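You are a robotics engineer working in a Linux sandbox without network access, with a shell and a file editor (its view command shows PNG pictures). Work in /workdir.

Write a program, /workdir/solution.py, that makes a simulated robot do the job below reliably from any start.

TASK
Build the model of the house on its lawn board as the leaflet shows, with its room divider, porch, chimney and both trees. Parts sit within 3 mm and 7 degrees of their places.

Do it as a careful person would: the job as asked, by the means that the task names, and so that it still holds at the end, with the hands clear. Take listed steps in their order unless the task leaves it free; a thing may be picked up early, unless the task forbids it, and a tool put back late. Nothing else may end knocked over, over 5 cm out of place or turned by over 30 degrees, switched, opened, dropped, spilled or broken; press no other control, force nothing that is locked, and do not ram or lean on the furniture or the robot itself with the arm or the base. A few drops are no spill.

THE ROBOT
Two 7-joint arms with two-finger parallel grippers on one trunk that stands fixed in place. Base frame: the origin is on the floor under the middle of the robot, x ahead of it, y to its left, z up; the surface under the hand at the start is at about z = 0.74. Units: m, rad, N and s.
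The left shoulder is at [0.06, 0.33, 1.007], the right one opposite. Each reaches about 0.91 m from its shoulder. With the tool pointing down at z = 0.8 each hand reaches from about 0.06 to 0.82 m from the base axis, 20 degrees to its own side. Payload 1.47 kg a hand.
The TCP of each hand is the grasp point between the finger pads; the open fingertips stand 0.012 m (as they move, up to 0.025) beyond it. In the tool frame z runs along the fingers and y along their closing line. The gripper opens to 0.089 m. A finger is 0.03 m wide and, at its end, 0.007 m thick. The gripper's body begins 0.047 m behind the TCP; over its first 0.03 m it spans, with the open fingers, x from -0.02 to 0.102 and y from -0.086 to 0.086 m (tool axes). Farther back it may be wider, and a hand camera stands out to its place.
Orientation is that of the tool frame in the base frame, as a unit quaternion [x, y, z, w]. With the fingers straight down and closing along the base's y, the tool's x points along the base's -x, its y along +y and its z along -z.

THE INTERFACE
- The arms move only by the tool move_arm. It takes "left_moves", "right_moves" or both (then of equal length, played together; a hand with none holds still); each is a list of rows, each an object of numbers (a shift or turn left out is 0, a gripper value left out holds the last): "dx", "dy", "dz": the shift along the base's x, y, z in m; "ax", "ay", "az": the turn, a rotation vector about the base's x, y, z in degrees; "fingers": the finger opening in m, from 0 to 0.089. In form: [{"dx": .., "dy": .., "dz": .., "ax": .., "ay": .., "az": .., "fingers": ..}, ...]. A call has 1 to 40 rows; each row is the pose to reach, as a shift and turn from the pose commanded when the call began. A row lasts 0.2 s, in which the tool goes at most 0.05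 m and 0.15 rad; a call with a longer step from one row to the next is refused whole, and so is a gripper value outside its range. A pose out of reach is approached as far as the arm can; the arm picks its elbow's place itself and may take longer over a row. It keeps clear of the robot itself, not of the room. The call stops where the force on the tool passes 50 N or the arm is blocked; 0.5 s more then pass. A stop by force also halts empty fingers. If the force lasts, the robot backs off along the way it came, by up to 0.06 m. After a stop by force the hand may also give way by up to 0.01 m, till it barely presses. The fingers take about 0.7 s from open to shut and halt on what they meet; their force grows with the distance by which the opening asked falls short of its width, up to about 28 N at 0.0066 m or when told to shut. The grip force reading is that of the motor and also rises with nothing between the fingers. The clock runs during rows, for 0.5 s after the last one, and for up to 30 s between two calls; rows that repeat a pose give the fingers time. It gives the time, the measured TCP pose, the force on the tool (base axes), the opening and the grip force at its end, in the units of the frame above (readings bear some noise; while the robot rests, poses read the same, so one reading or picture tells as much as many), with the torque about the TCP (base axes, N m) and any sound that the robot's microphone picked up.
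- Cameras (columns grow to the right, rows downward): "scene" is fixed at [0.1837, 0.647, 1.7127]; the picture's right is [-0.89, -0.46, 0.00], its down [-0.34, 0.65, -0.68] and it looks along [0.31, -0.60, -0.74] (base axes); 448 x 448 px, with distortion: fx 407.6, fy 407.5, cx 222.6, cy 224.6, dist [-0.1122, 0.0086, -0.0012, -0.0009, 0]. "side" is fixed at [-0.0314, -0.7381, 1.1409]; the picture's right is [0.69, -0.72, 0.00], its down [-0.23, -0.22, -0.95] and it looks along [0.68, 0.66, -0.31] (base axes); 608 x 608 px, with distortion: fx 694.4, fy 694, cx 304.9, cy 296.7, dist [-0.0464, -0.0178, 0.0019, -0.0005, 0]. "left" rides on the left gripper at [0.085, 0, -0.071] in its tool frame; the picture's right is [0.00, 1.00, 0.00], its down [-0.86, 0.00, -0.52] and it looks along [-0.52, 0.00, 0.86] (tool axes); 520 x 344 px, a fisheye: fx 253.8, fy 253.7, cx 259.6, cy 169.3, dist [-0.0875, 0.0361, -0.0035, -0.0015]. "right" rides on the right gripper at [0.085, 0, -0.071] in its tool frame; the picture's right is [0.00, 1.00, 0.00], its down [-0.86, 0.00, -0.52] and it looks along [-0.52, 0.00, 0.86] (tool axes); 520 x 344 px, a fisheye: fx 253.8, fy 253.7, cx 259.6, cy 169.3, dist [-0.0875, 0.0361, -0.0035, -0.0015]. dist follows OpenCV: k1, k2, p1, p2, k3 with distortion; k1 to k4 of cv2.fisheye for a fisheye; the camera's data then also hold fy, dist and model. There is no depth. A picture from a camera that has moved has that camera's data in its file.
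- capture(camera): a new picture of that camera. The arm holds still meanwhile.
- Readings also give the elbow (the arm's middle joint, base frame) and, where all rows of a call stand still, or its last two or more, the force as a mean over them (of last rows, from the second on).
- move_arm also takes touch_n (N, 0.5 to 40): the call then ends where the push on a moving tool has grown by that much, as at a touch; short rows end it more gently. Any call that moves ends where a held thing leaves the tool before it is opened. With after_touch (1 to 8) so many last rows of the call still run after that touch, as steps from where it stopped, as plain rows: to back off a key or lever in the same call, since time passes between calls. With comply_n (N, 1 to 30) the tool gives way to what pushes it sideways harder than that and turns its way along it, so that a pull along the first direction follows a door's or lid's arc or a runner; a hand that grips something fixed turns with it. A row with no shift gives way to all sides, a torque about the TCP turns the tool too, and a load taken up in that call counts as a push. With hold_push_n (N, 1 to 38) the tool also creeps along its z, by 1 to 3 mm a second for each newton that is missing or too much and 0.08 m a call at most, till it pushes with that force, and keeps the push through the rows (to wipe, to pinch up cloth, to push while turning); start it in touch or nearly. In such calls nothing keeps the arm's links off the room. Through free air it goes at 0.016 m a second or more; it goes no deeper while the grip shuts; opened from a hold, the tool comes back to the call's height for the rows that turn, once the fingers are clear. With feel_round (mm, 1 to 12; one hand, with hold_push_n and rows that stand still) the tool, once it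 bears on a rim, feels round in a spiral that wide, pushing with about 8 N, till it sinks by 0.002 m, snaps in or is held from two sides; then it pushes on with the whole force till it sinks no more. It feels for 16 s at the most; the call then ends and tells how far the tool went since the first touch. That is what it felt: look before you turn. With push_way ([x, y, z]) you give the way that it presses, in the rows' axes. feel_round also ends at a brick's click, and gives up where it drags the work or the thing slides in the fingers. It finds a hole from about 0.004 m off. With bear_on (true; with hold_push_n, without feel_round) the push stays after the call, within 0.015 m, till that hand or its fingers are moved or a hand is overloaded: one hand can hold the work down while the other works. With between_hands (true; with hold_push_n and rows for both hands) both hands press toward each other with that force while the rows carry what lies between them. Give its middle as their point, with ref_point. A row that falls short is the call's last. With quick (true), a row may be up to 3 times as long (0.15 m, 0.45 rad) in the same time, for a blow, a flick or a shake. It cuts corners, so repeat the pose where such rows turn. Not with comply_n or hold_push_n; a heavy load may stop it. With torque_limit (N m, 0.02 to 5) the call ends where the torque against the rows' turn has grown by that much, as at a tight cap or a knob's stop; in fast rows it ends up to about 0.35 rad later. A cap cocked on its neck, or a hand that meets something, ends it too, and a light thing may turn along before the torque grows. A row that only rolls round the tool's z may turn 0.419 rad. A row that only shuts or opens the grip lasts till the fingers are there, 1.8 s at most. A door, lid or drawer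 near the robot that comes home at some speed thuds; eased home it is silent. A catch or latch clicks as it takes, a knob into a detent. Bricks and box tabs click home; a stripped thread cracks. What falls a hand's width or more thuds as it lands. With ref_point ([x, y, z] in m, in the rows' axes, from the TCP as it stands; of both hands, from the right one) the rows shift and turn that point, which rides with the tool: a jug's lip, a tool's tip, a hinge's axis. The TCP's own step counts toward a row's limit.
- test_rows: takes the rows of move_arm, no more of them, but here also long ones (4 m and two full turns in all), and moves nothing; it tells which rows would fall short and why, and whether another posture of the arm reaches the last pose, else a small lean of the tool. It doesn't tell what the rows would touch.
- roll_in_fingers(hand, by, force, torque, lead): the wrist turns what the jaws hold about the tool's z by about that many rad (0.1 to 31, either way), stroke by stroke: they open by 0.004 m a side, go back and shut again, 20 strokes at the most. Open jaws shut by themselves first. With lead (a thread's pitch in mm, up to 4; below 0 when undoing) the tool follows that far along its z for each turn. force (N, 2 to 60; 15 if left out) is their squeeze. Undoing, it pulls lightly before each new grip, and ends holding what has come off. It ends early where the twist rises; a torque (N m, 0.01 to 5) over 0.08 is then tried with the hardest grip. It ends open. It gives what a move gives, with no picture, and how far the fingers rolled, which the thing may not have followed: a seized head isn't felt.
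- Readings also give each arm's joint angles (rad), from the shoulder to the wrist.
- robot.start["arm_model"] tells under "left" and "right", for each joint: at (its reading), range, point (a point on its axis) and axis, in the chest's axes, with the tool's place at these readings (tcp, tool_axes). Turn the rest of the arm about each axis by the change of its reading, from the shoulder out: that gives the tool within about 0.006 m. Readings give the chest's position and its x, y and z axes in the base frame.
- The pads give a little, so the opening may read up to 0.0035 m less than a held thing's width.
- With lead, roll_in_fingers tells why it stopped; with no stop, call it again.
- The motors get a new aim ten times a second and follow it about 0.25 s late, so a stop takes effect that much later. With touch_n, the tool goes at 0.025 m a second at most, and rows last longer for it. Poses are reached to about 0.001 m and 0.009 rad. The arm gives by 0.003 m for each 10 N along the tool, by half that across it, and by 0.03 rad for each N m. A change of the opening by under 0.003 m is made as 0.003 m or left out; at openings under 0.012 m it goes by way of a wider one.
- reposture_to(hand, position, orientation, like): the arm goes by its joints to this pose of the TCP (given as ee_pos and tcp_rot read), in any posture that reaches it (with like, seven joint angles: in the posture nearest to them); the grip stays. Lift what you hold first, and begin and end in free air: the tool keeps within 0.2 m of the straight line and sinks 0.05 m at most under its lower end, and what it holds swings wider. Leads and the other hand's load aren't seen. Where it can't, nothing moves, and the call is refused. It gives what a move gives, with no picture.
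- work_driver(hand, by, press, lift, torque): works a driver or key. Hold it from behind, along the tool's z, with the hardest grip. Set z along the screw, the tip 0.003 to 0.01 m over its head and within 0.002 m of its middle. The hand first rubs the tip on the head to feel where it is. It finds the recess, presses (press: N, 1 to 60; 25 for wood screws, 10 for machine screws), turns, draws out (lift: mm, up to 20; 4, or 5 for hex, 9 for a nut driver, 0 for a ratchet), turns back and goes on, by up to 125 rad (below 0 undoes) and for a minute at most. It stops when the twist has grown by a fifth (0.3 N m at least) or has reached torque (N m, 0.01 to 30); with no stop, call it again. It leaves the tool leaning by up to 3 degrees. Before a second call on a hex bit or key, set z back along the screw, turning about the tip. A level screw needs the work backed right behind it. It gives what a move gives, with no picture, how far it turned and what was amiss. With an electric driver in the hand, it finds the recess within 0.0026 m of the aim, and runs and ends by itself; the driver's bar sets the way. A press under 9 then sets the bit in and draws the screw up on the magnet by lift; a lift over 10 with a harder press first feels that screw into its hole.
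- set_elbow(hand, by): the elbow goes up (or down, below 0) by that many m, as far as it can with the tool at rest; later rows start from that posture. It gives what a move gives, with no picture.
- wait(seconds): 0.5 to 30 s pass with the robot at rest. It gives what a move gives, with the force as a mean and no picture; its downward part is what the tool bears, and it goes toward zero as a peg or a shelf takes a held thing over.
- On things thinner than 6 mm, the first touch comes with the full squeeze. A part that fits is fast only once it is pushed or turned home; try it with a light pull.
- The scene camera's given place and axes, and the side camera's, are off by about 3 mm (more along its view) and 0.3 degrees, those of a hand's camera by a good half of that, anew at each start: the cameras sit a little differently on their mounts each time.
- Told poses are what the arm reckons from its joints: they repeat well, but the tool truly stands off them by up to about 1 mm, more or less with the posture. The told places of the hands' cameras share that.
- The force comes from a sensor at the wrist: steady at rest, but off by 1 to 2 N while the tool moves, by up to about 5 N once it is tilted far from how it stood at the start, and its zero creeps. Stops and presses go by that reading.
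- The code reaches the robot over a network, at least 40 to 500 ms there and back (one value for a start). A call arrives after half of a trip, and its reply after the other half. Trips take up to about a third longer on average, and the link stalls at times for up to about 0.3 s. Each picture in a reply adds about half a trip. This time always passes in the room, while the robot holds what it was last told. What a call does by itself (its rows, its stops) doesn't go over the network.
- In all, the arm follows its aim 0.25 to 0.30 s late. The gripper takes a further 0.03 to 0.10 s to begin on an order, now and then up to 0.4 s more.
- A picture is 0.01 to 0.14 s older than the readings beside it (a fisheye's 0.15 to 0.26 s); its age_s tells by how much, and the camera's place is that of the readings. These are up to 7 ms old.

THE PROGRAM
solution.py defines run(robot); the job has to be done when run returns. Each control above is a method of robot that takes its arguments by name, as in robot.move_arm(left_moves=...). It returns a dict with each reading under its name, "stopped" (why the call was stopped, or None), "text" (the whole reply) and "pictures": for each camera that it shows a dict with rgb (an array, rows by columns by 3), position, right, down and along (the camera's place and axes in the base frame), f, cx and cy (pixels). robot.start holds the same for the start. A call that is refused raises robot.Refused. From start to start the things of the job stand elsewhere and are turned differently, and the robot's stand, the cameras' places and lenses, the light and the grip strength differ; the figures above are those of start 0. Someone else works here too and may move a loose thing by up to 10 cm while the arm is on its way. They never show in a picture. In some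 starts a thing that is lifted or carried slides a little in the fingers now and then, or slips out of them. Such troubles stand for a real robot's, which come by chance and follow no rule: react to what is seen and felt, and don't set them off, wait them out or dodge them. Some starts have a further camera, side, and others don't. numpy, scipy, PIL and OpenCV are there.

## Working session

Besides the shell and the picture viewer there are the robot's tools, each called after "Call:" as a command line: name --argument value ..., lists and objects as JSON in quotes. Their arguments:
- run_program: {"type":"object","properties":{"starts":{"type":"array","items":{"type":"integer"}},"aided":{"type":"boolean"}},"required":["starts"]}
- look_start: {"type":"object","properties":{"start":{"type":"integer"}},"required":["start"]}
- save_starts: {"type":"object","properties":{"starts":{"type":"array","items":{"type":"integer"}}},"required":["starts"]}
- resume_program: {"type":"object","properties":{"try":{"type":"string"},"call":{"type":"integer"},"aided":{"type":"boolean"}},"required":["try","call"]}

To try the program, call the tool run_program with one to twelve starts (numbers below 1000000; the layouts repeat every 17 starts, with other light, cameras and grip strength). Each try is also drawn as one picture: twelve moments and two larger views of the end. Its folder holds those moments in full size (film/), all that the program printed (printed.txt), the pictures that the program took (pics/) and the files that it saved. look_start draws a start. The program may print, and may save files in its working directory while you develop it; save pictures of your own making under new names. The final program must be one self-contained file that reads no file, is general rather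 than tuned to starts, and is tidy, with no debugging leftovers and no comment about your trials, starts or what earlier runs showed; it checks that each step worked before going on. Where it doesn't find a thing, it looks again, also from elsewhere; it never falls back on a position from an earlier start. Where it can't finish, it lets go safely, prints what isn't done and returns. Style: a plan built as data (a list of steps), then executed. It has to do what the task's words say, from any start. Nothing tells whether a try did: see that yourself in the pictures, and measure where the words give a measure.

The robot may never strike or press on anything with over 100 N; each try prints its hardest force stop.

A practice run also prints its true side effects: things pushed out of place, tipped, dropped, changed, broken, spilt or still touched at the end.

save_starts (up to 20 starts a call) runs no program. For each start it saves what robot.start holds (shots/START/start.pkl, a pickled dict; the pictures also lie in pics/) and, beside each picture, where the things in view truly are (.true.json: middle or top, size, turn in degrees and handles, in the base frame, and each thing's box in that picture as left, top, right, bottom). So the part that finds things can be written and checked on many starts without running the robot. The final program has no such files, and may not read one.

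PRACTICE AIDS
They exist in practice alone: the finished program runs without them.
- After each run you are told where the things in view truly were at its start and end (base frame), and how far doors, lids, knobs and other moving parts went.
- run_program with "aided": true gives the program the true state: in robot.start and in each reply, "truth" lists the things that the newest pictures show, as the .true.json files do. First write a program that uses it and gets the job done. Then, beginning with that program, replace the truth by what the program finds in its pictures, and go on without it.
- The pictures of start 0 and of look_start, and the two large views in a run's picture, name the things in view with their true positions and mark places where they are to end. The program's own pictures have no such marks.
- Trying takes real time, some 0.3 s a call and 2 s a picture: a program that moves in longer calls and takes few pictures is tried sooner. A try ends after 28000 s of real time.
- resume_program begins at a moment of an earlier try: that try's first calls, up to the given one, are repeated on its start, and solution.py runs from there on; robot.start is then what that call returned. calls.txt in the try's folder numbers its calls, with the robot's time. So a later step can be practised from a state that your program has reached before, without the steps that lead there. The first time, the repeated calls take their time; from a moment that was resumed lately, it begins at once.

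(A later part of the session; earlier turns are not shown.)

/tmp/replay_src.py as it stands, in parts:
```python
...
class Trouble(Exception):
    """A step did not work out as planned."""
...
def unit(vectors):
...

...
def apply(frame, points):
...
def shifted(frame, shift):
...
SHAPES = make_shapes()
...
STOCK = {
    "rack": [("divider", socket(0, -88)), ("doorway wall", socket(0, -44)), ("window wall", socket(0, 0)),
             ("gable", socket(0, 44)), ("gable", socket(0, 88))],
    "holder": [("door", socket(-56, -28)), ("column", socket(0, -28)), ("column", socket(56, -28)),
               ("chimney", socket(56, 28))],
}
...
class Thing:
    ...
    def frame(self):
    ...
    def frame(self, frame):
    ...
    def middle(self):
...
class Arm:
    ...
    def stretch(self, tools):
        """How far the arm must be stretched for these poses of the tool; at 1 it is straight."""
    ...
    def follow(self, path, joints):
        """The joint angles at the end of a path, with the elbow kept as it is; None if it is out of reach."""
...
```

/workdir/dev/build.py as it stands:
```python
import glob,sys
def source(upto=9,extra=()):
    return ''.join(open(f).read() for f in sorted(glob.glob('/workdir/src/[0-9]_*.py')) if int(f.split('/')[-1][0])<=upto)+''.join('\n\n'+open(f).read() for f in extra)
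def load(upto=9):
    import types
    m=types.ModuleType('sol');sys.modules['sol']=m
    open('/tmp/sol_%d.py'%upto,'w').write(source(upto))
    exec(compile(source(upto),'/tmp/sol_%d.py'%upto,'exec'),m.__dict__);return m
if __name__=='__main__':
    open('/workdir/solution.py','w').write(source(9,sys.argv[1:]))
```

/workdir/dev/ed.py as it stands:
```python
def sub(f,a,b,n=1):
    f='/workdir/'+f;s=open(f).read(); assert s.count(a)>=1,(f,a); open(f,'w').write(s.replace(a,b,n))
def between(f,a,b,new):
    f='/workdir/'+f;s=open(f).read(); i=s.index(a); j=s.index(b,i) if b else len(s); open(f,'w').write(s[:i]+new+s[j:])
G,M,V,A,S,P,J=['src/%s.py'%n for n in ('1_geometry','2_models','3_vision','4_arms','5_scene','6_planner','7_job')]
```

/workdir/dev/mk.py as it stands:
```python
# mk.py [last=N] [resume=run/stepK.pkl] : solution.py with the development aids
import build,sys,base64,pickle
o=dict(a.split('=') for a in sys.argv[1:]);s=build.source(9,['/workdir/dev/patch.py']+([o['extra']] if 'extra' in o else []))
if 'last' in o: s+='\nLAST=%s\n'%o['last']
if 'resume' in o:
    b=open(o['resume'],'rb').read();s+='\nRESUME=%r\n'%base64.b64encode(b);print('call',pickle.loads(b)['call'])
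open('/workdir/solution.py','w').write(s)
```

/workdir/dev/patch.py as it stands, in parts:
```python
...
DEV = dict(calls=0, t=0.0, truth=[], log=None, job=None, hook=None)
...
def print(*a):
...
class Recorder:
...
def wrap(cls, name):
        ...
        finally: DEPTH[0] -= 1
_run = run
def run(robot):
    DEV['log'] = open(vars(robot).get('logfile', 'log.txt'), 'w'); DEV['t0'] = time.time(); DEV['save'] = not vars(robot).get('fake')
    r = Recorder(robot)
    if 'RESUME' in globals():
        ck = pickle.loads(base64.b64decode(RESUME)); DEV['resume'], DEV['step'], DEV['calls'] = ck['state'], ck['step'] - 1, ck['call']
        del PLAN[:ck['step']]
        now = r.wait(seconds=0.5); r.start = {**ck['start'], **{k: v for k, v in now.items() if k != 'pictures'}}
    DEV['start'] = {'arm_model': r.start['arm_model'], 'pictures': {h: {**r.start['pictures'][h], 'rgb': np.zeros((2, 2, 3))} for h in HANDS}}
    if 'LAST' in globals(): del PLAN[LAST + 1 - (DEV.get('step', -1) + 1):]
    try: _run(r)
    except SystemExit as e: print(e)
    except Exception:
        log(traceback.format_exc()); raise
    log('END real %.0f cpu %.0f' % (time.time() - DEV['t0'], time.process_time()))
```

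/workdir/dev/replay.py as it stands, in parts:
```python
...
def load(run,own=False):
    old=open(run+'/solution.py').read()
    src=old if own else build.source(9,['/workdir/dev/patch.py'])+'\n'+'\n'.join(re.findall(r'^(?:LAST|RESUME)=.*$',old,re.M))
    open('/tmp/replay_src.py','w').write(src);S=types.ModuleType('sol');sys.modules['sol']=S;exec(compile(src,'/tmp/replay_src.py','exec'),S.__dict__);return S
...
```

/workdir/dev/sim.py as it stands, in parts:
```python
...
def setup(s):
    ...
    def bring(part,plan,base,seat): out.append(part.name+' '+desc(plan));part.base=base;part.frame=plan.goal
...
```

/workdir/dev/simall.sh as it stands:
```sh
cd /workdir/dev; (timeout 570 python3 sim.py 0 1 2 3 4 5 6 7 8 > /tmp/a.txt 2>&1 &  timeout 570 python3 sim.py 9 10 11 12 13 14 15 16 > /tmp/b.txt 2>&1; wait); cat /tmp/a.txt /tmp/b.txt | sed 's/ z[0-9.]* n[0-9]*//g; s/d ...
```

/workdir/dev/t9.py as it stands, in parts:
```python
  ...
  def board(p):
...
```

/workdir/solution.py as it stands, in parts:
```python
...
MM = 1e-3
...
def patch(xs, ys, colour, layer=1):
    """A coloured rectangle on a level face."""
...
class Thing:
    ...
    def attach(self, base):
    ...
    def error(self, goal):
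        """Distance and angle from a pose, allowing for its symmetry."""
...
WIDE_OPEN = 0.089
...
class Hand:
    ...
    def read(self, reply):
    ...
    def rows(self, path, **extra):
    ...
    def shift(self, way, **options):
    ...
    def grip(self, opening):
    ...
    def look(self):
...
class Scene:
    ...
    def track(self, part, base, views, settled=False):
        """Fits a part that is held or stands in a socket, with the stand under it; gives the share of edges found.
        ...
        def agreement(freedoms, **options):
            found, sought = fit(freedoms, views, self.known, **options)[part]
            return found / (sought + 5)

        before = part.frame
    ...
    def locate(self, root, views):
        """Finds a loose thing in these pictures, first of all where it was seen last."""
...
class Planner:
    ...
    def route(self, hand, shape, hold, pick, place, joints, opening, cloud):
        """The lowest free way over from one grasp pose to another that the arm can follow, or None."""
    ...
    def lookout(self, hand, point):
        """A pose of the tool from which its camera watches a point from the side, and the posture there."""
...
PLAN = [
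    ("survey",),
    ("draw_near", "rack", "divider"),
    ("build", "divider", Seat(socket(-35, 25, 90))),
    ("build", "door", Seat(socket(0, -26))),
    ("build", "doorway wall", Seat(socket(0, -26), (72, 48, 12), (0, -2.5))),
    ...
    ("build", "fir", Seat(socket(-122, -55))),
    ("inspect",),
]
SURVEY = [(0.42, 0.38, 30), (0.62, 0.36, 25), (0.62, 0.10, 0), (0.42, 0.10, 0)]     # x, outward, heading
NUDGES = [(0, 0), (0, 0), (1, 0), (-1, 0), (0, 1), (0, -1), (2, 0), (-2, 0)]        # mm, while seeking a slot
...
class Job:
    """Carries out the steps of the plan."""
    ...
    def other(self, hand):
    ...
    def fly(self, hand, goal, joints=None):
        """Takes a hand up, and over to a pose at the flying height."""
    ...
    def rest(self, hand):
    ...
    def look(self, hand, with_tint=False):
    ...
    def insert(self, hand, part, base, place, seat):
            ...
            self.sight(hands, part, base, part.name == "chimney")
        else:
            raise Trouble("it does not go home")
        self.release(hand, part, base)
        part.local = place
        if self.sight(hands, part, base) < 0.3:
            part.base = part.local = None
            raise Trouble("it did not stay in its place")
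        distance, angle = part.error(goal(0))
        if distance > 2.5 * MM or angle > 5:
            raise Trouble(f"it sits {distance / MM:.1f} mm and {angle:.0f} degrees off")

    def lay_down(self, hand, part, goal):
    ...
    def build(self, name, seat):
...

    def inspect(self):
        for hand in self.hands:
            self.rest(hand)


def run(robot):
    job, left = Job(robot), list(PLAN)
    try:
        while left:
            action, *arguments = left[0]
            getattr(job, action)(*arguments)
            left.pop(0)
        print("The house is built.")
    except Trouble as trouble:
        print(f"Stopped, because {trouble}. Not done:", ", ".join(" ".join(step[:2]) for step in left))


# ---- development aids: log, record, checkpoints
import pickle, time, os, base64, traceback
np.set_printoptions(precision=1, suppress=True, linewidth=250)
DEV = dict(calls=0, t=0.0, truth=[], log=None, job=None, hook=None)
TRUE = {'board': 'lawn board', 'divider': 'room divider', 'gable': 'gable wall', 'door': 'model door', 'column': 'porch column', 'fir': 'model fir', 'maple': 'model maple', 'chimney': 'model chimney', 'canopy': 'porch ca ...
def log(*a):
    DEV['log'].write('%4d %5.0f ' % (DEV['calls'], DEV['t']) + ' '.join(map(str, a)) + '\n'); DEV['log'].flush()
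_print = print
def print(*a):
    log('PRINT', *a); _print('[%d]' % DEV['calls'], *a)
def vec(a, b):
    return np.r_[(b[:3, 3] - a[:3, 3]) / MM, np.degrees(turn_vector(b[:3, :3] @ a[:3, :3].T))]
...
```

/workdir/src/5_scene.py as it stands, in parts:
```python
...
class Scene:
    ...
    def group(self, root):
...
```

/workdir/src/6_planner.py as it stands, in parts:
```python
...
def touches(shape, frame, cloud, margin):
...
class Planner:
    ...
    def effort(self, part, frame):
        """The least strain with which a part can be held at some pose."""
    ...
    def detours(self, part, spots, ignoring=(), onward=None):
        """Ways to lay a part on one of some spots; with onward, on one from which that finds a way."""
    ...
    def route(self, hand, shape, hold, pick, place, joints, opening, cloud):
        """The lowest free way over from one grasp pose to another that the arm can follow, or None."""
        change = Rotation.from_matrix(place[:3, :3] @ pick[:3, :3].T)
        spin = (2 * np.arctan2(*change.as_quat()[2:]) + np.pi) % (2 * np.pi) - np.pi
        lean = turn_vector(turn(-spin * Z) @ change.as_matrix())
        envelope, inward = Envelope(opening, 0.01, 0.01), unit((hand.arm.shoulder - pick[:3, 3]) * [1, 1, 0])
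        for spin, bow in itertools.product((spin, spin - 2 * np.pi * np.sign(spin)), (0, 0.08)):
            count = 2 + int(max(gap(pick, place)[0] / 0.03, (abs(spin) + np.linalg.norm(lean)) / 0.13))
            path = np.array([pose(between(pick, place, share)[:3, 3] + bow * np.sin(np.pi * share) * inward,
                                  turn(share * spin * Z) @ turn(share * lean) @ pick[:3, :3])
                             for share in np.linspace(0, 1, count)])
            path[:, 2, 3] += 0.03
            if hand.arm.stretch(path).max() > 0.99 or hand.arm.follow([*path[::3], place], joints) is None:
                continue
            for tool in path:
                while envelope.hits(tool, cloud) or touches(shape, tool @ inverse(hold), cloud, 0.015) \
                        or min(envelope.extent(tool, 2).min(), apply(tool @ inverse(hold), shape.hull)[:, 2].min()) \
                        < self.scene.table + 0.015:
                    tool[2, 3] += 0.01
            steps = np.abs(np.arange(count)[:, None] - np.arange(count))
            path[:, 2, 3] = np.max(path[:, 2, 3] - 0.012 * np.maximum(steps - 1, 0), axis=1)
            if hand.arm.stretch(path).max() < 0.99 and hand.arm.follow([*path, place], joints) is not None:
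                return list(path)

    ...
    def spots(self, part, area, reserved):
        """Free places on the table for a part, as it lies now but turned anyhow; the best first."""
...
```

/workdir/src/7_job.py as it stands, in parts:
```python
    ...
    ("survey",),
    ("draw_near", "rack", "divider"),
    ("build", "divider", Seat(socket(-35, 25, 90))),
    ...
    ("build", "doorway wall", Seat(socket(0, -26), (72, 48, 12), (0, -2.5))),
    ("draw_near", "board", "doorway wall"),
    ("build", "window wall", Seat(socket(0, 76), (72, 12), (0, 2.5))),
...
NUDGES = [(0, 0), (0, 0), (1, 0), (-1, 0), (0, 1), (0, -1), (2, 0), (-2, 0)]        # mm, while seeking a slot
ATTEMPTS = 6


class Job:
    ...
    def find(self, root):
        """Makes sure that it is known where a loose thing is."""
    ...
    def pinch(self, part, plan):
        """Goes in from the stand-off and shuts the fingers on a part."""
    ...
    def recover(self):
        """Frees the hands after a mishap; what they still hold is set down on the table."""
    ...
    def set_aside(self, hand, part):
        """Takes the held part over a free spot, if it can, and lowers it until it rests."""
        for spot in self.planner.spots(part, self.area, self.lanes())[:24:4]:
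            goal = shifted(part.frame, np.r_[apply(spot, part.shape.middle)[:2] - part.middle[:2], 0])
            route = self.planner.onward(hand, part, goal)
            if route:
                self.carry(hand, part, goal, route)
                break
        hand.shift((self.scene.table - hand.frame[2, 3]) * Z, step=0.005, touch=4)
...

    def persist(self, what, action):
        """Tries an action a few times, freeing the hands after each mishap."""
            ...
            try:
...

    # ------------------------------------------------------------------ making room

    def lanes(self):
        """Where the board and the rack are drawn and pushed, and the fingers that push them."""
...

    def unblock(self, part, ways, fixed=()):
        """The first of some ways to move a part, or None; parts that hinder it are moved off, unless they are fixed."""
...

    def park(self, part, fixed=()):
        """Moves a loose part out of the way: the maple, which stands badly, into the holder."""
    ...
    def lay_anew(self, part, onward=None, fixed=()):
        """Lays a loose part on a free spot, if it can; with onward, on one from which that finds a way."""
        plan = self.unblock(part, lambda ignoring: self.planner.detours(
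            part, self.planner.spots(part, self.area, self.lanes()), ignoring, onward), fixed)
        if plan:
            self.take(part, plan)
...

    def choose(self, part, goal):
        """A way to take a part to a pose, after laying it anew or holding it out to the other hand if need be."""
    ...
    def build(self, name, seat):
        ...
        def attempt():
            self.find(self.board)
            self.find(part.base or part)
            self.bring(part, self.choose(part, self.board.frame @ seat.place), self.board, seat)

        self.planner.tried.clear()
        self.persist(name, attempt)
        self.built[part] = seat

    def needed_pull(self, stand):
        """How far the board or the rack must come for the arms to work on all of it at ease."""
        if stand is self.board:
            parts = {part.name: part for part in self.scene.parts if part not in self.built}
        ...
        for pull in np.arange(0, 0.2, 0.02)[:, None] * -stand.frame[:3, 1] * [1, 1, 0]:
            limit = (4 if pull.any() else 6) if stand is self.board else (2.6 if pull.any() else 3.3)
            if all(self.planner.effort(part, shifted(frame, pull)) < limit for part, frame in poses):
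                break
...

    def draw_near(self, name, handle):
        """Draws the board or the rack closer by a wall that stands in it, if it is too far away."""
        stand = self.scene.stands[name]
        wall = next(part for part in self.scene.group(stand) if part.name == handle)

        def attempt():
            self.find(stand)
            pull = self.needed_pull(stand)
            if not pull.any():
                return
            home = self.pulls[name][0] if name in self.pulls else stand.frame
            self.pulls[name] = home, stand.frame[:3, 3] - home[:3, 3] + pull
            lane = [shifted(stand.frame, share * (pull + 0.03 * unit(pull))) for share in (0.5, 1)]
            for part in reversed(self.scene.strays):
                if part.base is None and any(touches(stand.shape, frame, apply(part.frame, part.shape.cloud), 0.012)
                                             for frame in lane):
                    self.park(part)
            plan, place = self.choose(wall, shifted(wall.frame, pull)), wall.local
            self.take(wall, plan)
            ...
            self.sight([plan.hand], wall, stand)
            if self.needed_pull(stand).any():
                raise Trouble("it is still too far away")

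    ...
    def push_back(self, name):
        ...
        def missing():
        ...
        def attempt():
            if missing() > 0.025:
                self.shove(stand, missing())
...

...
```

```bash
cd /workdir/dev; python3 lay.py; cat > x.py <<'E'
from sim import *
import sim
S=sim.S
for s in (0,3,12,13,1,2,4,5,9,14,15):
    j=setup(s);by={t.name:t for t in j.scene.everything};o=[]
    for pull in (0,.02,.04,.06,.08):
        o.append(' '.join('%.1f'%j.planner.effort(by[n],S.shifted(j.board.frame@seat.place,[-pull,0,seat.gates[0]*1e-3])) for _,n,seat in (p for p in S.PLAN if p[0]=='build' and p[1] in ('doorway wall','window wall','gable','roof','chimney'))))
    print(s,j.board.frame[:2,3],' | '.join(o[:4]))
E
python3 x.py
```

```text
0 B 630,0,-90 | div 603,296,-92 | gab 779,289,-92 | H 510,-270,-90 | R 682,-340,111 | C 476,26,-96 | F 441,-135,-34/z755 | M 464,-421,47/z772
1 div 631,398,-73 | gab 799,450,-73 | H 550,-195,-98 | R 751,-282,0 | C 519,153,-103 | F 508,151,-34/z765 | M 614,-138,-164/z772
2 B 680,50,-90 | div 629,394,-120 | gab 781,306,-120 | H 572,-201,-89 | R 739,-332,-100 | C 520,-38,-116 | F 521,-30,173/z765 | M 515,-390,32/z772
3 B 630,-50,-90 | div 659,250,-86 | gab 835,261,-86 | H 499,-322,-95 | R 657,-404,-97 | C 470,-107,-97 | F 464,25,6/z755 | M 480,-81,-83/z782
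4 B 680,0,-90 | div 688,281,-86 | gab 864,293,-86 | H 560,-270,-90 | R 730,-299,-93 | C 517,139,68 | F 556,39,8/z755 | M 468,-327,37/z772
5 B 680,50,-90 | div 694,403,-124 | gab 840,304,-124 | H 550,-211,-91 | R 728,-295,-116 | C 522,-64,111 | F 553,-375,-23/z755 | M 530,62,138/z772
6 B 630,-50,-90 | div 485,236,-91 | gab 661,232,-91 | H 481,-335,-91 | R 676,-332,-166 | C 472,35,23 | F 428,-43,-114/z755 | M 548,-488,-69/z772
7 B 630,50,-90 | div 582,362,-104 | gab 752,318,-104 | H 508,-231,-91 | R 676,-307,-70 | C 472,71,103 | F 474,-351,-169/z758 | M 781,-104,-101/z772
8 B 580,50,-90 | div 503,373,-97 | gab 678,353,-97 | H 453,-208,-87 | R 621,-230,-85 | C 428,-50,-98 | F 384,68,165/z755 | M 481,-207,-87/z782
9 div 673,219,-86 | gab 849,232,-86 | H 538,-304,-89 | R 701,-357,88 | C 514,-140,-110 | F 505,-153,-171/z765 | M 520,-451,141/z772
10 B 580,-50,-90 | div 605,295,-123 | gab 751,198,-123 | H 437,-335,-95 | R 635,-349,58 | C 406,-72,-4 | F 438,17,47/z755 | M 491,-493,-89/z772
11 B 530,50,-90 | div 407,376,-90 | gab 583,377,-90 | H 408,-206,-95 | R 565,-231,-101 | C 358,-31,-84 | F 368,62,90/z755 | M 411,-361,59/z772
12 B 630,-100,-90 | div 609,206,-103 | gab 781,166,-103 | H 487,-366,-96 | R 666,-421,-2 | C 479,-150,-88 | F 440,-472,-142/z755 | M 770,-275,85/z772
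13 B 630,-100,-90 | div 556,161,-91 | gab 732,159,-91 | H 519,-382,-91 | R 678,-427,-88 | C 460,-17,-99 | F 445,-252,-97/z755 | M 498,-512,128/z772
14 B 730,50,-90 | div 593,361,-91 | gab 769,358,-91 | H 595,-210,-84 | R 779,-299,-101 | C 552,33,-49 | F 555,-351,-86/z755 | M 622,-208,-84/z782
15 B 730,0,-90 | div 602,258,-69 | gab 767,321,-69 | H 622,-325,-95 | R 763,-301,-91 | C 569,-69,-78 | F 570,44,-15/z755 | M 535,-77,-176/z772
16 B 530,0,-90 | div 456,285,-80 | gab 630,315,-80 | H 419,-257,-80 | R 585,-367,-102 | C 358,39,-127 | F 394,-381,117/z755 | M 391,-132,103/z772
0 [0.63 0.  ] 0.4 1.8 0.5 0.5 0.7 0.8 | 0.4 1.2 0.4 0.4 0.5 0.7 | 0.4 0.8 0.4 0.4 0.5 0.5 | 0.4 0.6 0.4 0.4 0.4 0.5
3 [ 0.63 -0.05] 0.4 1.3 0.4 0.5 0.5 0.6 | 0.4 0.8 0.4 0.5 0.4 0.5 | 0.4 0.6 0.4 0.4 0.4 0.5 | 0.4 0.5 0.4 0.4 0.4 0.5
12 [ 0.63 -0.1 ] 0.4 1.0 0.4 0.5 0.4 0.5 | 0.4 0.6 0.4 0.5 0.4 0.5 | 0.4 0.5 0.4 0.5 0.4 0.5 | 0.4 0.4 0.4 0.4 0.4 0.4
13 [ 0.63 -0.1 ] 0.4 1.0 0.4 0.5 0.4 0.5 | 0.4 0.6 0.4 0.5 0.4 0.5 | 0.4 0.5 0.4 0.5 0.4 0.5 | 0.4 0.4 0.4 0.4 0.4 0.4
1 [0.68 0.05] 0.5 4.1 0.8 0.5 1.3 1.3 | 0.4 2.6 0.8 0.5 0.8 1.2 | 0.4 1.6 0.5 0.5 0.5 1.1 | 0.4 1.0 0.5 0.4 0.5 0.8
2 [0.68 0.05] 0.5 4.1 0.8 0.5 1.3 1.3 | 0.4 2.6 0.8 0.5 0.8 1.2 | 0.4 1.6 0.5 0.5 0.5 1.1 | 0.4 1.0 0.5 0.4 0.5 0.8
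4 [0.68 0.  ] 0.7 4.8 0.7 0.7 1.7 1.2 | 0.5 3.2 0.5 0.5 1.2 0.9 | 0.5 2.2 0.5 0.5 0.8 0.8 | 0.4 1.4 0.5 0.5 0.6 0.8
5 [0.68 0.05] 0.5 4.1 0.8 0.5 1.3 1.3 | 0.4 2.6 0.8 0.5 0.8 1.2 | 0.4 1.6 0.5 0.5 0.5 1.1 | 0.4 1.0 0.5 0.4 0.5 0.8
9 [ 0.68 -0.05] 0.5 4.1 0.5 0.8 1.3 0.9 | 0.4 2.6 0.5 0.8 0.8 0.8 | 0.4 1.6 0.5 0.5 0.5 0.8 | 0.4 1.0 0.4 0.5 0.5 0.5
14 [0.73 0.05] 1.3 inf 1.2 0.8 3.9 2.0 | 0.8 inf 1.1 0.8 2.5 1.8 | 0.5 5.1 0.8 0.6 1.6 1.5 | 0.5 3.3 0.8 0.5 1.0 1.2
15 [0.73 0.  ] 1.7 inf 1.0 1.0 4.6 1.8 | 1.2 inf 0.8 0.8 3.1 1.4 | 0.8 5.7 0.8 0.8 2.1 1.2 | 0.6 3.9 0.6 0.6 1.4 1.2
```

```bash
cd /workdir/dev; python3 - <<'E'
from ed import *
sub(P,'''            if hand.arm.stretch(path).max() > 0.99 or hand.arm.follow([*path[::3], place], joints) is None:
''','''            if hand.arm.stretch(path).max() > 0.99 or hand.arm.follow(path, joints) is None:
''')
sub(J,'("draw_near", "rack", "divider"),','("draw_near", "rack", 3.3),')
sub(J,'("draw_near", "board", "doorway wall"),','("draw_near", "board", 6),')
sub(J,'''    def needed_pull(self, stand):
        """How far the board or the rack must come for the arms to work on all of it at ease."""''','''    def needed_pull(self, stand, effort):
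        """How far the board or the rack must come for the arms to work on all of it within some effort."""''')
sub(J,'''            limit = (4 if pull.any() else 6) if stand is self.board else (2.6 if pull.any() else 3.3)
''','''            limit = 0.8 * effort if pull.any() else effort
''')
sub(J,'''    def draw_near(self, name, handle):''','''    def draw_near(self, name, effort):''')
sub(J,'''        wall = next(part for part in self.scene.group(stand) if part.name == handle)

        def attempt():
            self.find(stand)
            pull = self.needed_pull(stand)
            if not pull.any():
                return
''','''        walls = [part for part in self.scene.group(stand) if part.name in dict(STOCK["rack"])]

        def attempt():
            self.find(stand)
            pull = self.needed_pull(stand, effort)
            if not pull.any() or not walls:
                return
            wall = min(walls, key=lambda part: part.middle[0])
''')
sub(J,'if self.needed_pull(stand).any():','if self.needed_pull(stand, effort).any():')
sub(J,'''            self.find(part.base or part)
            self.bring(part, self.choose(part, self.board.frame @ seat.place), self.board, seat)

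        self.planner.tried.clear()
        self.persist(name, attempt)
''','''            self.find(part.base or part)
            self.bring(part, self.choose(part, self.board.frame @ seat.place), self.board, seat)

        def remedy():
            if self.planner.effort(part, self.board.frame @ seat.place) > 3:
                self.draw_near("board", 3)

        self.planner.tried.clear()
        self.persist(name, attempt, remedy)
''')
between(J,'    def persist(','    # ------------------------------------------------------------------ making room','''    def persist(self, what, action, remedy=None):
        """Tries an action a few times; after each mishap the hands are freed, and a remedy is applied."""
        for count in range(ATTEMPTS):
            try:
                if count and remedy:
                    remedy()
                return action()
            except Trouble as trouble:
                print(f"{what}: {trouble}")
            for _ in range(3):
                with suppress(Trouble):
                    self.recover()
                    break
        raise Trouble(f"the {what} could not be done")

''')
sub(J,'''        def remedy():
            if''','''        def remedy():
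            self.find(self.board)
            if''')
E
export OMP_NUM_THREADS=1 OPENBLAS_NUM_THREADS=1; python3 sim.py 2 5 6 7
```

```text
window wall: there is no way to take it to its place
2 FAIL window wall the window wall could not be done (9s) | PARK fir l t1/1 s0.79/0.61 z0.81 n12[0.542 0.242] | roof r t20/20 s0.92/0.98 z0.87 n15 | fir l t41/60 s0.50/0.56 z0.80 n29
window wall: there is no way to take it to its place
5 PULL 0.02 l t0/0 s0.87/0.85 z0.85 n2 | FAIL window wall the window wall could not be done (8s) | roof r t20/20 s0.84/0.98 z0.90 n13 | fir r t51/50 s0.62/0.92 z0.80 n28
6 window wall r t20/20 s0.93/0.93 z0.95 n12 | fir l t62/40 s0.50/0.84 z0.81 n28 (9s)
7 window wall l t20/20 s0.87/0.95 z0.93 n11 | PARK fir r t1/1 s0.52/0.55 z0.80 n20[ 0.501 -0.38 ] | fir r t51/50 s0.53/0.88 z0.80 n29 (10s)
```

```bash
cd /workdir/dev; python3 - <<'E'
from ed import *
sub(J,'("draw_near", "board", 6),','("draw_near", "board", 3.5),')
sub(J,'''            if self.planner.effort(part, self.board.frame @ seat.place) > 3:
                self.draw_near("board", 3)''','''            if self.planner.effort(part, self.board.frame @ seat.place) > 2:
                self.draw_near("board", 2)''')
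sub(J,'''            lane = [shifted(stand.frame, share * (pull + 0.03 * unit(pull))) for share in (0.5, 1)]
            for part in reversed(self.scene.strays):
                if part.base is None and any(touches(stand.shape, frame, apply(part.frame, part.shape.cloud), 0.012)
                                             for frame in lane):
                    self.park(part)
''','''            for part in reversed(self.scene.strays):
                if part.base is None and any(touches(stand.shape, frame, apply(part.frame, part.shape.cloud), 0.012)
                                             for frame in self.lane(name)):
                    self.park(part)
''')
between(J,'    def lanes(self','    def unblock(','''    def lane(self, name):
        """Poses that cover where the board or the rack is drawn, and where the fingers push it back."""
        home, pull = self.pulls[name]
        end = pull + 0.03 * unit(pull) * (np.linalg.norm(pull) > LEEWAY)
        return [shifted(home, share * end) for share in (0, 0.5, 1)]

    def free_spots(self, part):
        lanes = [apply(frame, SHAPES[name].cloud) for name in self.pulls for frame in self.lane(name)]
        return self.planner.spots(part, self.area, lanes)

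''')
sub(J,'''        plan = self.unblock(part, lambda ignoring: self.planner.detours(
            part, self.planner.spots(part, self.area, self.lanes()), ignoring, onward), fixed)
''','''        plan = self.unblock(part, lambda others: self.planner.detours(part, self.free_spots(part), others, onward), fixed)
''')
sub(J,'self.planner.spots(part, self.area, self.lanes())[:24:4]','self.free_spots(part)[:24:4]')
sub(J,'missing() > 0.025','missing() > LEEWAY',2)
sub(J,'ATTEMPTS = 6\n','ATTEMPTS = 6\nLEEWAY = 0.025      # how far from its place the board or the rack may be left\n')
sub(J,'''            home = self.pulls[name][0] if name in self.pulls else stand.frame
''','''            home = self.pulls[name][0] if name in self.pulls else stand.frame
''')
E
grep -n "def lane" -A5 ../src/7_job.py | head -3; export OMP_NUM_THREADS=1 OPENBLAS_NUM_THREADS=1; sh simall.sh
```

```text
306:    def lane(self, name):
307-        """Poses that cover where the board or the rack is drawn, and where the fingers push it back."""
308-        home, pull = self.pulls[name]
0 PULL 0.04 l t0/0 s.73/.67 | ww l t30/30 s.77/.94 | fir r t51/50 s.36/.89
1 PULL 0.06 l t0/0 s.77/.69 | PARK fir l t1/1 s.63/.70[0.503 0.072] | PARK canopy l t0/0 s.64/.68[0.523 0.552] | PULL 0.02 l t0/0 s.90/.90 | ww l t30/30 s.72/.95 | PARK roof r t0/0 s.92/.94[ 0.723 -0.288] | fir r t61/40 s.63/.90
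2 PARK fir l t1/1 s.79/.61[0.542 0.242] | PARK canopy r t0/0 s.72/.71[ 0.562 -0.478] | PULL 0.02 l t0/0 s.90/.90 | ww l t20/20 s.82/.98 | fir l t41/60 s.50/.52
3 PULL 0.10 l t0/0 s.82/.68 | ww r t20/20 s.94/.93 | fir r t51/50 s.60/.90
4 PARK canopy l t0/0 s.65/.61[0.509 0.462] | PULL 0.12 l t0/0 s.86/.69 | PARK fir l/w8 t1/1 s.74/.77[0.609 0.422] | PULL 0.04 l t10/10 s.90/.87 | ww l t20/20 s.63/.94 | PARK fir l t1/1 s.79/.81[0.649 0.422] | fir l t41/60 s.90/.56
5 PULL 0.02 l t0/0 s.87/.85 | PARK canopy l t0/0 s.82/.61[0.526 0.286] | PULL 0.02 l t0/0 s.90/.90 | ww l t20/20 s.86/.98 | fir r t51/50 s.62/.89
6 ww r t20/20 s.93/.93 | fir l t62/40 s.50/.84 (9s)
7 ww l t20/20 s.87/.95 | PARK fir r t1/1 s.52/.55[ 0.501 -0.38 ] | fir r t51/50 s.53/.88 (8s)
8 ww l t0/0 s.71/.94 | fir l t51/50 s.48/.44
9 PULL 0.10 l t0/0 s.85/.71 | PARK fir r t1/1 s.62/.72[ 0.499 -0.05 ] | PARK canopy r t0/0 s.64/.72[ 0.539 -0.55 ] | PULL 0.02 r t0/0 s.90/.90 | ww r t20/20 s.92/.96 | fir l t51/50 s.61/.61
10 ww l t20/20 s.80/.93 | PARK fir l t1/1 s.63/.65[0.424 0.008] | fir l t51/50 s.80/.54
11 ww l t10/10 s.56/.92 | PARK fir l t1/1 s.50/.46[0.346 0.06 ] | fir l t51/50 s.35/.38
12 PULL 0.06 l t0/0 s.76/.67 | ww r t20/20 s.90/.92 | chimney r t0/0 s.63/.99 | PARK fir r t1/1 s.52/.57[ 0.492 -0.507] | fir r t51/50 s.48/.84
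13 ww r t30/30 s.92/.90 | chimney r t0/0 s.68/.99 | fir l t61/40 s.81/.85
14 PULL 0.04 l t0/0 s.71/.66 | PARK canopy r t0/0 s.83/.80[ 0.628 -0.446] | PULL 0.08 l t20/20 s.92/.82 | ww l t0/0 s.74/.94 | roof r t30/30 s.96/.83 (6s) | fir r t62/40 s.44/.91
15 PARK fir l t1/1 s.78/.68[0.536 0.411] | PARK canopy r t0/0 s.76/.85[ 0.636 -0.509] | PULL 0.08 r t20/20 s.93/.83 | ww l t10/10 s.83/.93 | fir l t31/70 s.91/.66
16 ww l t0/0 s.65/.93 | fir r t31/70 s.58/.85
```

```bash
cd /workdir/dev; python3 - <<'E'
from ed import *
sub(S,"        return found / (sought + 5)\n","        return (found + 3) / (sought + 5)\n")
between(J,'    def inspect(self','\n\ndef run(','''    def inspect(self):
        """Looks the model over from both sides, and sets again whatever has left its place."""
        def attempt():
            self.find(self.board)
            views = []
            for hand in self.hands:
                self.rest(self.other(hand))
                for goal, joints in itertools.islice(self.planner.lookout(hand, self.board.middle), 1):
                    self.fly(hand, goal, joints)
                    views.append(self.look(hand))
            if not self.scene.locate(self.board, views):
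                self.board.local = None
                raise Trouble("the board is not where it was")
            return views

        views = self.persist("look at the model", attempt)
        for part, seat in list(self.built.items()):
            if self.scene.track(part, self.board, views, settled=True) < 0.25:
                part.base = part.local = None
            if part.local is None or not self.is_seated(part, self.board.frame @ seat.place):
                print(f"The {part.name} has left its place.")
                del self.built[part]
                self.build(part.name, seat)

    def withdraw(self):
        """Lets go of everything, and takes both hands away from the table."""
        self.persist("withdrawal", lambda: (self.recover(), *map(self.rest, self.hands)))
''')
sub(J,'''    ("inspect",),
''','''    ("inspect",),
    ("withdraw",),
''')
sub(J,'''        distance, angle = part.error(goal(0))
        if distance > 2.5 * MM or angle > 5:
            raise Trouble(f"it sits {distance / MM:.1f} mm and {angle:.0f} degrees off")
''','''        if not self.is_seated(part, goal(0)):
            raise Trouble("it does not sit well")

    @staticmethod
    def is_seated(part, goal):
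        distance, angle = part.error(goal)
        return distance < 2.5 * MM and angle < 5
''')
sub(J,'''            self.bring(part, self.choose(part, self.board.frame @ seat.place), self.board, seat)
''','''            goal = self.board.frame @ seat.place
            if self.is_seated(part, goal):
                return part.attach(self.board)
            self.bring(part, self.choose(part, goal), self.board, seat)
''')
between(J,'def run(robot)',None,'''def run(robot):
    job, left = Job(robot), list(PLAN)
    try:
        while left:
            action, *arguments = left[0]
            getattr(job, action)(*arguments)
            left.pop(0)
        print("The house is built.")
    except (Trouble, robot.Refused) as trouble:
        print(f"Stopped, because {trouble}.")
        print("Not done:", ", ".join(" ".join(step[:2]) for step in left if step[0] != "withdraw"))
        with suppress(Trouble, robot.Refused):
            job.withdraw()
''')
sub('dev/patch.py',"_run = run\n","""DROPPED = set()
@wrap(Job, 'carry')
def _(old, j, hand, part, goal, route=None):
    if 'DROP' in globals() and route and part not in DROPPED and (part.name.split()[0] in DROP[1] or DROP[1] == 'all'):
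        DROPPED.add(part); rng = DEV.setdefault('rng', np.random.default_rng(int(abs(DEV['seed']) * 1e6)))
        if rng.random() < DROP[0]:
            old(j, hand, part, goal, route[:max(1, int(len(route) * rng.uniform(0.15, 0.9)))])
            hand.read(hand.robot.move_arm(**hand.rows([shifted(hand.frame, k * 0.004 * unit(route[-1][:3, 3] - route[0][:3, 3])) for k in range(1, 7)], fingers=min(hand.pinch.width + 0.005, WIDE_OPEN))))
            hand.shift(0.03 * Z); hand.grip(0)
            raise Trouble('FORCED DROP')
    return old(j, hand, part, goal, route)
@wrap(Job, 'build')
def _(old, j, name, seat):
    try: old(j, name, seat)
    except Trouble as e:
        if 'DROP' not in globals(): raise
        print('SKIPPED', e); part = next(part for part in j.scene.parts if part.name == name and part not in j.built); j.built[part] = seat
_run = run
""")
sub('dev/patch.py',"    r = Recorder(robot)\n","    r = Recorder(robot); DEV['seed'] = sum(r.start['left_ee_pos']) + np.mean(r.start['pictures']['left']['rgb'])\n")
sub('dev/mk.py',"if 'resume' in o:","if 'drop' in o: s+='\\nDROP=(%s,%r)\\nCAP=3000\\n'%tuple(o['drop'].split(':'))\nif 'resume' in o:")
sub('dev/replay.py',"(?:LAST|RESUME)=","(?:LAST|RESUME|DROP|CAP)=")
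E
python3 mk.py; python3 -c "import ast;ast.parse(open('/workdir/solution.py').read())"; python3 replay.py 12.9 upto=140 2>&1 | tail -3; grep -c . /tmp/replay.txt; grep -E "sight|PRINT|Trace|Error" /tmp/replay.txt | cut -c1-170 | head -20
```

```text
186
  34    88  sight 0.91 divider on rack [  0.2 -89.2  -8.2] lean [-0.1  0.4] yaw -0.2 true[ 0.1 -2.1  1.3] t0
  49   111  sight 0.90 divider on board [-33.7  28.4  21.2] lean [ 0.2 -0. ] yaw -90.2 true[-2.  -0.8  0.3] t0
  55   118  sight 0.85 divider on board [-34.9  24.8   3.6] lean [-0.2  0.1] yaw -90.2 true[-1.3 -1.4  0.6] t0
  62   128  sight 0.89 divider on board [-34.8  25.1  -8.2] lean [ 0.3 -0.2] yaw -89.7 true[-1.3 -0.7  0.5] t0
  66   132  sight 0.91 divider on board [-34.5  25.3  -8.3] lean [-0.2 -0.4] yaw -89.6 true[-1.3 -1.8  0.3] t0
  83   162  sight 0.91 door on board [  0.4 -27.6  21.3] lean [-0.3  0.1] yaw 0.3 true[ 1.2 -1.4 -0.8] t1
  89   166  sight 0.70 door on board [ -0.3 -24.9   4.3] lean [ 0.2 -0. ] yaw -0.4 true[ 0.8 -1.  -0.6] t1
  95   176  sight 0.70 door on board [  0.3 -25.2  -2.1] lean [-0.3  0.3] yaw 0.1 true[ 0.5 -1.3 -0.7] t1
  98   179  sight 0.84 door on board [ -0.3 -25.7   6.6] lean [-0.4  0.4] yaw 0.2 true[ 1.  -2.  -0.7] t1
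 105   183  sight 0.73 door on board [  0.1 -25.   -1.7] lean [-0.2 -0.1] yaw -0.3 true[ 0.4 -1.2 -0.6] t1
 108   191  sight 0.81 door on board [  0.1 -24.7   6.2] lean [-0.2 -0.3] yaw -0.3 true[ 0.7 -1.2 -1. ] t1
 114   199  sight 0.69 door on board [  0.8 -25.6  -8.6] lean [-0.   0.2] yaw 0.2 true[ 1.1 -2.1 -0.6] t1
 118   204  sight 0.92 door on board [  0.3 -26.1  -7.9] lean [-1.3  0.5] yaw 0.1 true[ 0.7 -1.1  0.1] t0
 135   232  sight 0.96 doorway wall on board [  0.8 -24.4  81.3] lean [-0.5 -0.3] yaw 0.0 true[ 0.2 -1.6  1.4] t0
 139   236  sight 0.93 doorway wall on board [  0.1 -28.8  63.7] lean [-0.2  0.1] yaw -0.0 true[-0.3 -1.7  1. ] t0
```

Call:
run_program --starts '[1,2,4,5,6,7,11,13,14,15,16,26]' --aided true

```text
start 1: the program ran to its end; ended at 1487 s after 958 calls; force stops 0; side effects: none; picture: runs/013_start1/film.png
truly, at the start (base frame, m): room divider middle [0.631, 0.398, 0.784], turned -73.0 degrees; doorway wall middle [0.673, 0.411, 0.788], turned -73.0 degrees; window wall middle [0.715, 0.424, 0.788], turned -73.0 degrees; gable wall middle [0.757, 0.437, 0.806], turned -73.0 degrees; gable wall middle [0.799, 0.45, 0.806], turned -73.0 degrees; model door middle [0.529, -0.135, 0.777], turned -98.0 degrees; porch column middle [0.522, -0.191, 0.782], turned -98.0 degrees; porch column middle [0.514, -0.246, 0.782], turned -98.0 degrees; model fir middle [0.508, 0.151, 0.765], turned -34.0 degrees; model maple middle [0.614, -0.138, 0.772], turned -164.0 degrees; model chimney middle [0.57, -0.254, 0.818], turned -98.0 degrees; porch canopy middle [0.519, 0.153, 0.745], turned -103.0 degrees; model roof middle [0.751, -0.282, 0.771], turned 0.0 degrees; small parts holder middle [0.55, -0.195, 0.749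], turned -98.0 degrees
truly, at the end (base frame, m): room divider middle [0.694, 0.136, 0.786], turned 180.0 degrees; doorway wall middle [0.642, 0.101, 0.79], turned -90.0 degrees; window wall middle [0.745, 0.101, 0.79], turned -90.0 degrees; gable wall middle [0.693, 0.02, 0.808], turned 180.0 degrees; gable wall middle [0.693, 0.182, 0.808], turned 0.0 degrees; model door middle [0.643, 0.101, 0.779], turned -90.0 degrees; porch column middle [0.615, 0.129, 0.784], turned -90.0 degrees; porch column middle [0.614, 0.073, 0.784], turned -59.0 degrees; model fir middle [0.614, 0.223, 0.795], turned 112.0 degrees; model maple middle [0.612, -0.021, 0.784], turned -140.0 degrees; model chimney middle [0.721, 0.051, 0.82], turned 0.0 degrees; porch canopy middle [0.615, 0.102, 0.813], turned -90.0 degrees; model roof middle [0.693, 0.101, 0.847], turned -90.0 degrees
[688] maple: it does not go home
[782] maple: it does not go home
[871] maple: it does not go home
[871] maple: it had to be put down
[956] The divider has left its place.
[956] divider: there is no way to take it to its place
[956] divider: there is no way to take it to its place
[956] divider: there is no way to take it to its place
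[956] divider: there is no way to take it to its place
[956] divider: there is no way to take it to its place
[956] divider: there is no way to take it to its place
[956] Stopped, because the divider could not be done.
[956] Not done: inspect

start 2: the program crashed; ended at 672 s after 426 calls; force stops 0; side effects: none; picture: runs/013_start2/film.png
truly, at the start (base frame, m): room divider middle [0.629, 0.394, 0.784], turned -120.0 degrees; doorway wall middle [0.667, 0.372, 0.788], turned -120.0 degrees; window wall middle [0.705, 0.35, 0.788], turned -120.0 degrees; gable wall middle [0.743, 0.328, 0.806], turned -120.0 degrees; gable wall middle [0.781, 0.306, 0.806], turned -120.0 degrees; model door middle [0.544, -0.145, 0.777], turned -89.0 degrees; porch column middle [0.544, -0.201, 0.782], turned -89.0 degrees; porch column middle [0.545, -0.257, 0.782], turned -89.0 degrees; model fir middle [0.521, -0.03, 0.765], turned 173.0 degrees; model maple middle [0.515, -0.39, 0.772], turned 32.0 degrees; model chimney middle [0.601, -0.257, 0.818], turned -89.0 degrees; porch canopy middle [0.52, -0.038, 0.745], turned -116.0 degrees; model roof middle [0.739, -0.332, 0.771], turned -100.0 degrees; small parts holder middle [0.572, -0.201, 0.749], turned -89.0 degrees; lawn board middle [0.68, 0.05, 0.75], turned -90.0 degrees; wall holder middle [0.705, 0.35, 0.749], turned -120.0 degrees
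truly, at the end (base frame, m): room divider middle [0.664, 0.086, 0.786], turned 180.0 degrees; doorway wall middle [0.608, 0.051, 0.79], turned -90.0 degrees; window wall middle [0.715, 0.051, 0.79], turned 90.0 degrees; gable wall middle [0.663, -0.03, 0.808], turned 180.0 degrees; gable wall middle [0.663, 0.132, 0.808], turned 180.0 degrees; model door middle [0.613, 0.051, 0.779], turned -90.0 degrees; porch column middle [0.585, 0.079, 0.784], turned -90.0 degrees; porch column middle [0.58, -0.111, 0.765], turned -27.0 degrees; model fir middle [0.522, 0.276, 0.755], turned -149.0 degrees; model maple middle [0.515, -0.39, 0.772], turned 32.0 degrees; model chimney middle [0.601, -0.257, 0.818], turned -89.0 degrees; porch canopy middle [0.542, -0.481, 0.745], turned -150.0 degrees; model roof middle [0.739, -0.332, 0.771], turned -100.0 degrees; small parts holder middle [0.572, -0.201, 0.749], turned -89.0 degrees; lawn board middle [0.638, 0.051, 0.75], turned -90.0 degrees; leaflet middle [0.981, -0.188, 0.873], turned -92.0 degrees
l: it can't be carried there
[212] pull on the board: the fingers met something
[239] pull on the board: the fingers met something
[424] column: the right hand was stopped: stopped in row 8 (right hand): the held thing left the tool; the commanded pose is now the measured one
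Traceback (most recent call last):
  File "solution.py", line 2033, in run
    try: _run(r)
         ~~~~^^^
  File "solution.py", line 1869, in run
    getattr(job, action)(*arguments)
    ~~~~~~~~~~~~~~~~~~~~^^^^^^^^^^^^
  File "solution.py", line 1920, in <lambda>
    old = getattr(cls, name); setattr(cls, name, lambda *a, **k: f(old, *a, **k))
                                                                 ~^^^^^^^^^^^^^^
  File "solution.py", line 2019, in _
    try: old(j, name, seat)
         ~~~^^^^^^^^^^^^^^^
  File "solution.py", line 1920, in <lambda>
    old = getattr(cls, name); setattr(cls, name, lambda *a, **k: f(old, *a, **k))
                                                                 ~^^^^^^^^^^^^^^
  File "solution.py", line 2004, in _
    try: return old(j, *a)
                ~~~^^^^^^^
  File "solution.py", line 1741, in build
    self.persist(name, attempt, remedy)
    ~~~~~~~~~~~~^^^^^^^^^^^^^^^^^^^^^^^
  File "solution.py", line 1630, in persist
    remedy()
    ~~~~~~^^
  File "solution.py", line 1737, in remedy
    if self.planner.effort(part, self.board.frame @ seat.place) > 2:
       ~~~~~~~~~~~~~~~~~~~^^^^^^^^^^^^^^^^^^^^^^^^^^^^^^^^^^^^^
  File "solution.py", line 1183, in effort
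    return np.min(self.options(part, pinch, [frame])[2].min(axis=(0, 2)) + pinch.grasps[1])
                  ~~~~~~~~~~~~^^^^^^^^^^^^^^^^^^^^^^
  File "solution.py", line 1177, in options
    farthest = max(apply(thing.frame, thing.shape.hull)[:, 0].max() for thing in (board, part)) + 0.055
               ~~~^^^^^^^^^^^^^^^^^^^^^^^^^^^^^^^^^^^^^^^^^^^^^^^^^^^^^^^^^^^^^^^^^^^^^^^^^^^^^
  File "solution.py", line 1177, in <genexpr>
    farthest = max(apply(thing.frame, thing.shape.hull)[:, 0].max() for thing in (board, part)) + 0.055
                   ~~~~~^^^^^^^^^^^^^^^^^^^^^^^^^^^^^^^
  File "solution.py", line 56, in apply
    return points @ frame[:3, :3].T + frame[:3, 3]
                    ~~~~~^^^^^^^^
TypeError: 'NoneType' object is not subscriptable

start 4: the program crashed; ended at 887 s after 572 calls; force stops 0; side effects: none; picture: runs/013_start4/film.png
truly, at the start (base frame, m): room divider middle [0.688, 0.281, 0.784], turned -86.0 degrees; doorway wall middle [0.732, 0.284, 0.788], turned -86.0 degrees; window wall middle [0.776, 0.287, 0.788], turned -86.0 degrees; gable wall middle [0.82, 0.29, 0.806], turned -86.0 degrees; gable wall middle [0.864, 0.293, 0.806], turned -86.0 degrees; model door middle [0.532, -0.214, 0.777], turned -90.0 degrees; porch column middle [0.532, -0.27, 0.782], turned -90.0 degrees; porch column middle [0.532, -0.326, 0.782], turned -90.0 degrees; model fir middle [0.556, 0.039, 0.755], turned 8.0 degrees; model maple middle [0.468, -0.327, 0.772], turned 37.0 degrees; model chimney middle [0.588, -0.326, 0.818], turned -90.0 degrees; porch canopy middle [0.517, 0.139, 0.745], turned 68.0 degrees; model roof middle [0.73, -0.299, 0.771], turned -93.0 degrees; small parts holder middle [0.56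, -0.27, 0.749], turned -90.0 degrees; lawn board middle [0.68, 0.0, 0.75], turned -90.0 degrees
truly, at the end (base frame, m): room divider middle [0.699, 0.033, 0.786], turned 180.0 degrees; doorway wall middle [0.648, -0.001, 0.79], turned -90.0 degrees; window wall middle [0.75, -0.002, 0.79], turned -90.0 degrees; gable wall middle [0.698, -0.083, 0.808], turned 180.0 degrees; gable wall middle [0.699, 0.079, 0.808], turned 0.0 degrees; model door middle [0.648, -0.001, 0.779], turned -90.0 degrees; porch column middle [0.62, 0.027, 0.784], turned -90.0 degrees; porch column middle [0.62, -0.029, 0.784], turned -45.0 degrees; model fir middle [0.607, 0.432, 0.755], turned -19.0 degrees; model maple middle [0.618, -0.124, 0.784], turned 60.0 degrees; model chimney middle [0.727, -0.052, 0.82], turned -90.0 degrees; porch canopy middle [0.621, -0.002, 0.813], turned 90.0 degrees; model roof middle [0.699, -0.002, 0.847], turned -90.0 degrees; wall holder middle [0.777, 0.288, 0.749], turned -86.0 degrees; small parts holder middle [0.56, -0.27, 0.749], turned -90.0 degrees
[561] fir: the right hand was stopped: stopped in row 1 (left hand): the held thing left the tool; the commanded pose is now the measured one
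[572] fir: it is not where it was
Traceback (most recent call last):
  File "solution.py", line 2033, in run
    try: _run(r)
         ~~~~^^^
  File "solution.py", line 1869, in run
    getattr(job, action)(*arguments)
    ~~~~~~~~~~~~~~~~~~~~^^^^^^^^^^^^
  File "solution.py", line 1920, in <lambda>
    old = getattr(cls, name); setattr(cls, name, lambda *a, **k: f(old, *a, **k))
                                                                 ~^^^^^^^^^^^^^^
  File "solution.py", line 2019, in _
    try: old(j, name, seat)
         ~~~^^^^^^^^^^^^^^^
  File "solution.py", line 1920, in <lambda>
    old = getattr(cls, name); setattr(cls, name, lambda *a, **k: f(old, *a, **k))
                                                                 ~^^^^^^^^^^^^^^
  File "solution.py", line 2004, in _
    try: return old(j, *a)
                ~~~^^^^^^^
  File "solution.py", line 1741, in build
    self.persist(name, attempt, remedy)
    ~~~~~~~~~~~~^^^^^^^^^^^^^^^^^^^^^^^
  File "solution.py", line 1630, in persist
    remedy()
    ~~~~~~^^
  File "solution.py", line 1737, in remedy
    if self.planner.effort(part, self.board.frame @ seat.place) > 2:
       ~~~~~~~~~~~~~~~~~~~^^^^^^^^^^^^^^^^^^^^^^^^^^^^^^^^^^^^^
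  File "solution.py", line 1183, in effort
    return np.min(self.options(part, pinch, [frame])[2].min(axis=(0, 2)) + pinch.grasps[1])
                  ~~~~~~~~~~~~^^^^^^^^^^^^^^^^^^^^^^
  File "solution.py", line 1177, in options
    farthest = max(apply(thing.frame, thing.shape.hull)[:, 0].max() for thing in (board, part)) + 0.055
               ~~~^^^^^^^^^^^^^^^^^^^^^^^^^^^^^^^^^^^^^^^^^^^^^^^^^^^^^^^^^^^^^^^^^^^^^^^^^^^^^
  File "solution.py", line 1177, in <genexpr>
    farthest = max(apply(thing.frame, thing.shape.hull)[:, 0].max() for thing in (board, part)) + 0.055
                   ~~~~~^^^^^^^^^^^^^^^^^^^^^^^^^^^^^^^
  File "solution.py", line 56, in apply
    return points @ frame[:3, :3].T + frame[:3, 3]
                    ~~~~~^^^^^^^^
TypeError: 'NoneType' object is not subscriptable

start 5: the program ran to its end; ended at 864 s after 560 calls; force stops 0; side effects: none; picture: runs/013_start5/film.png
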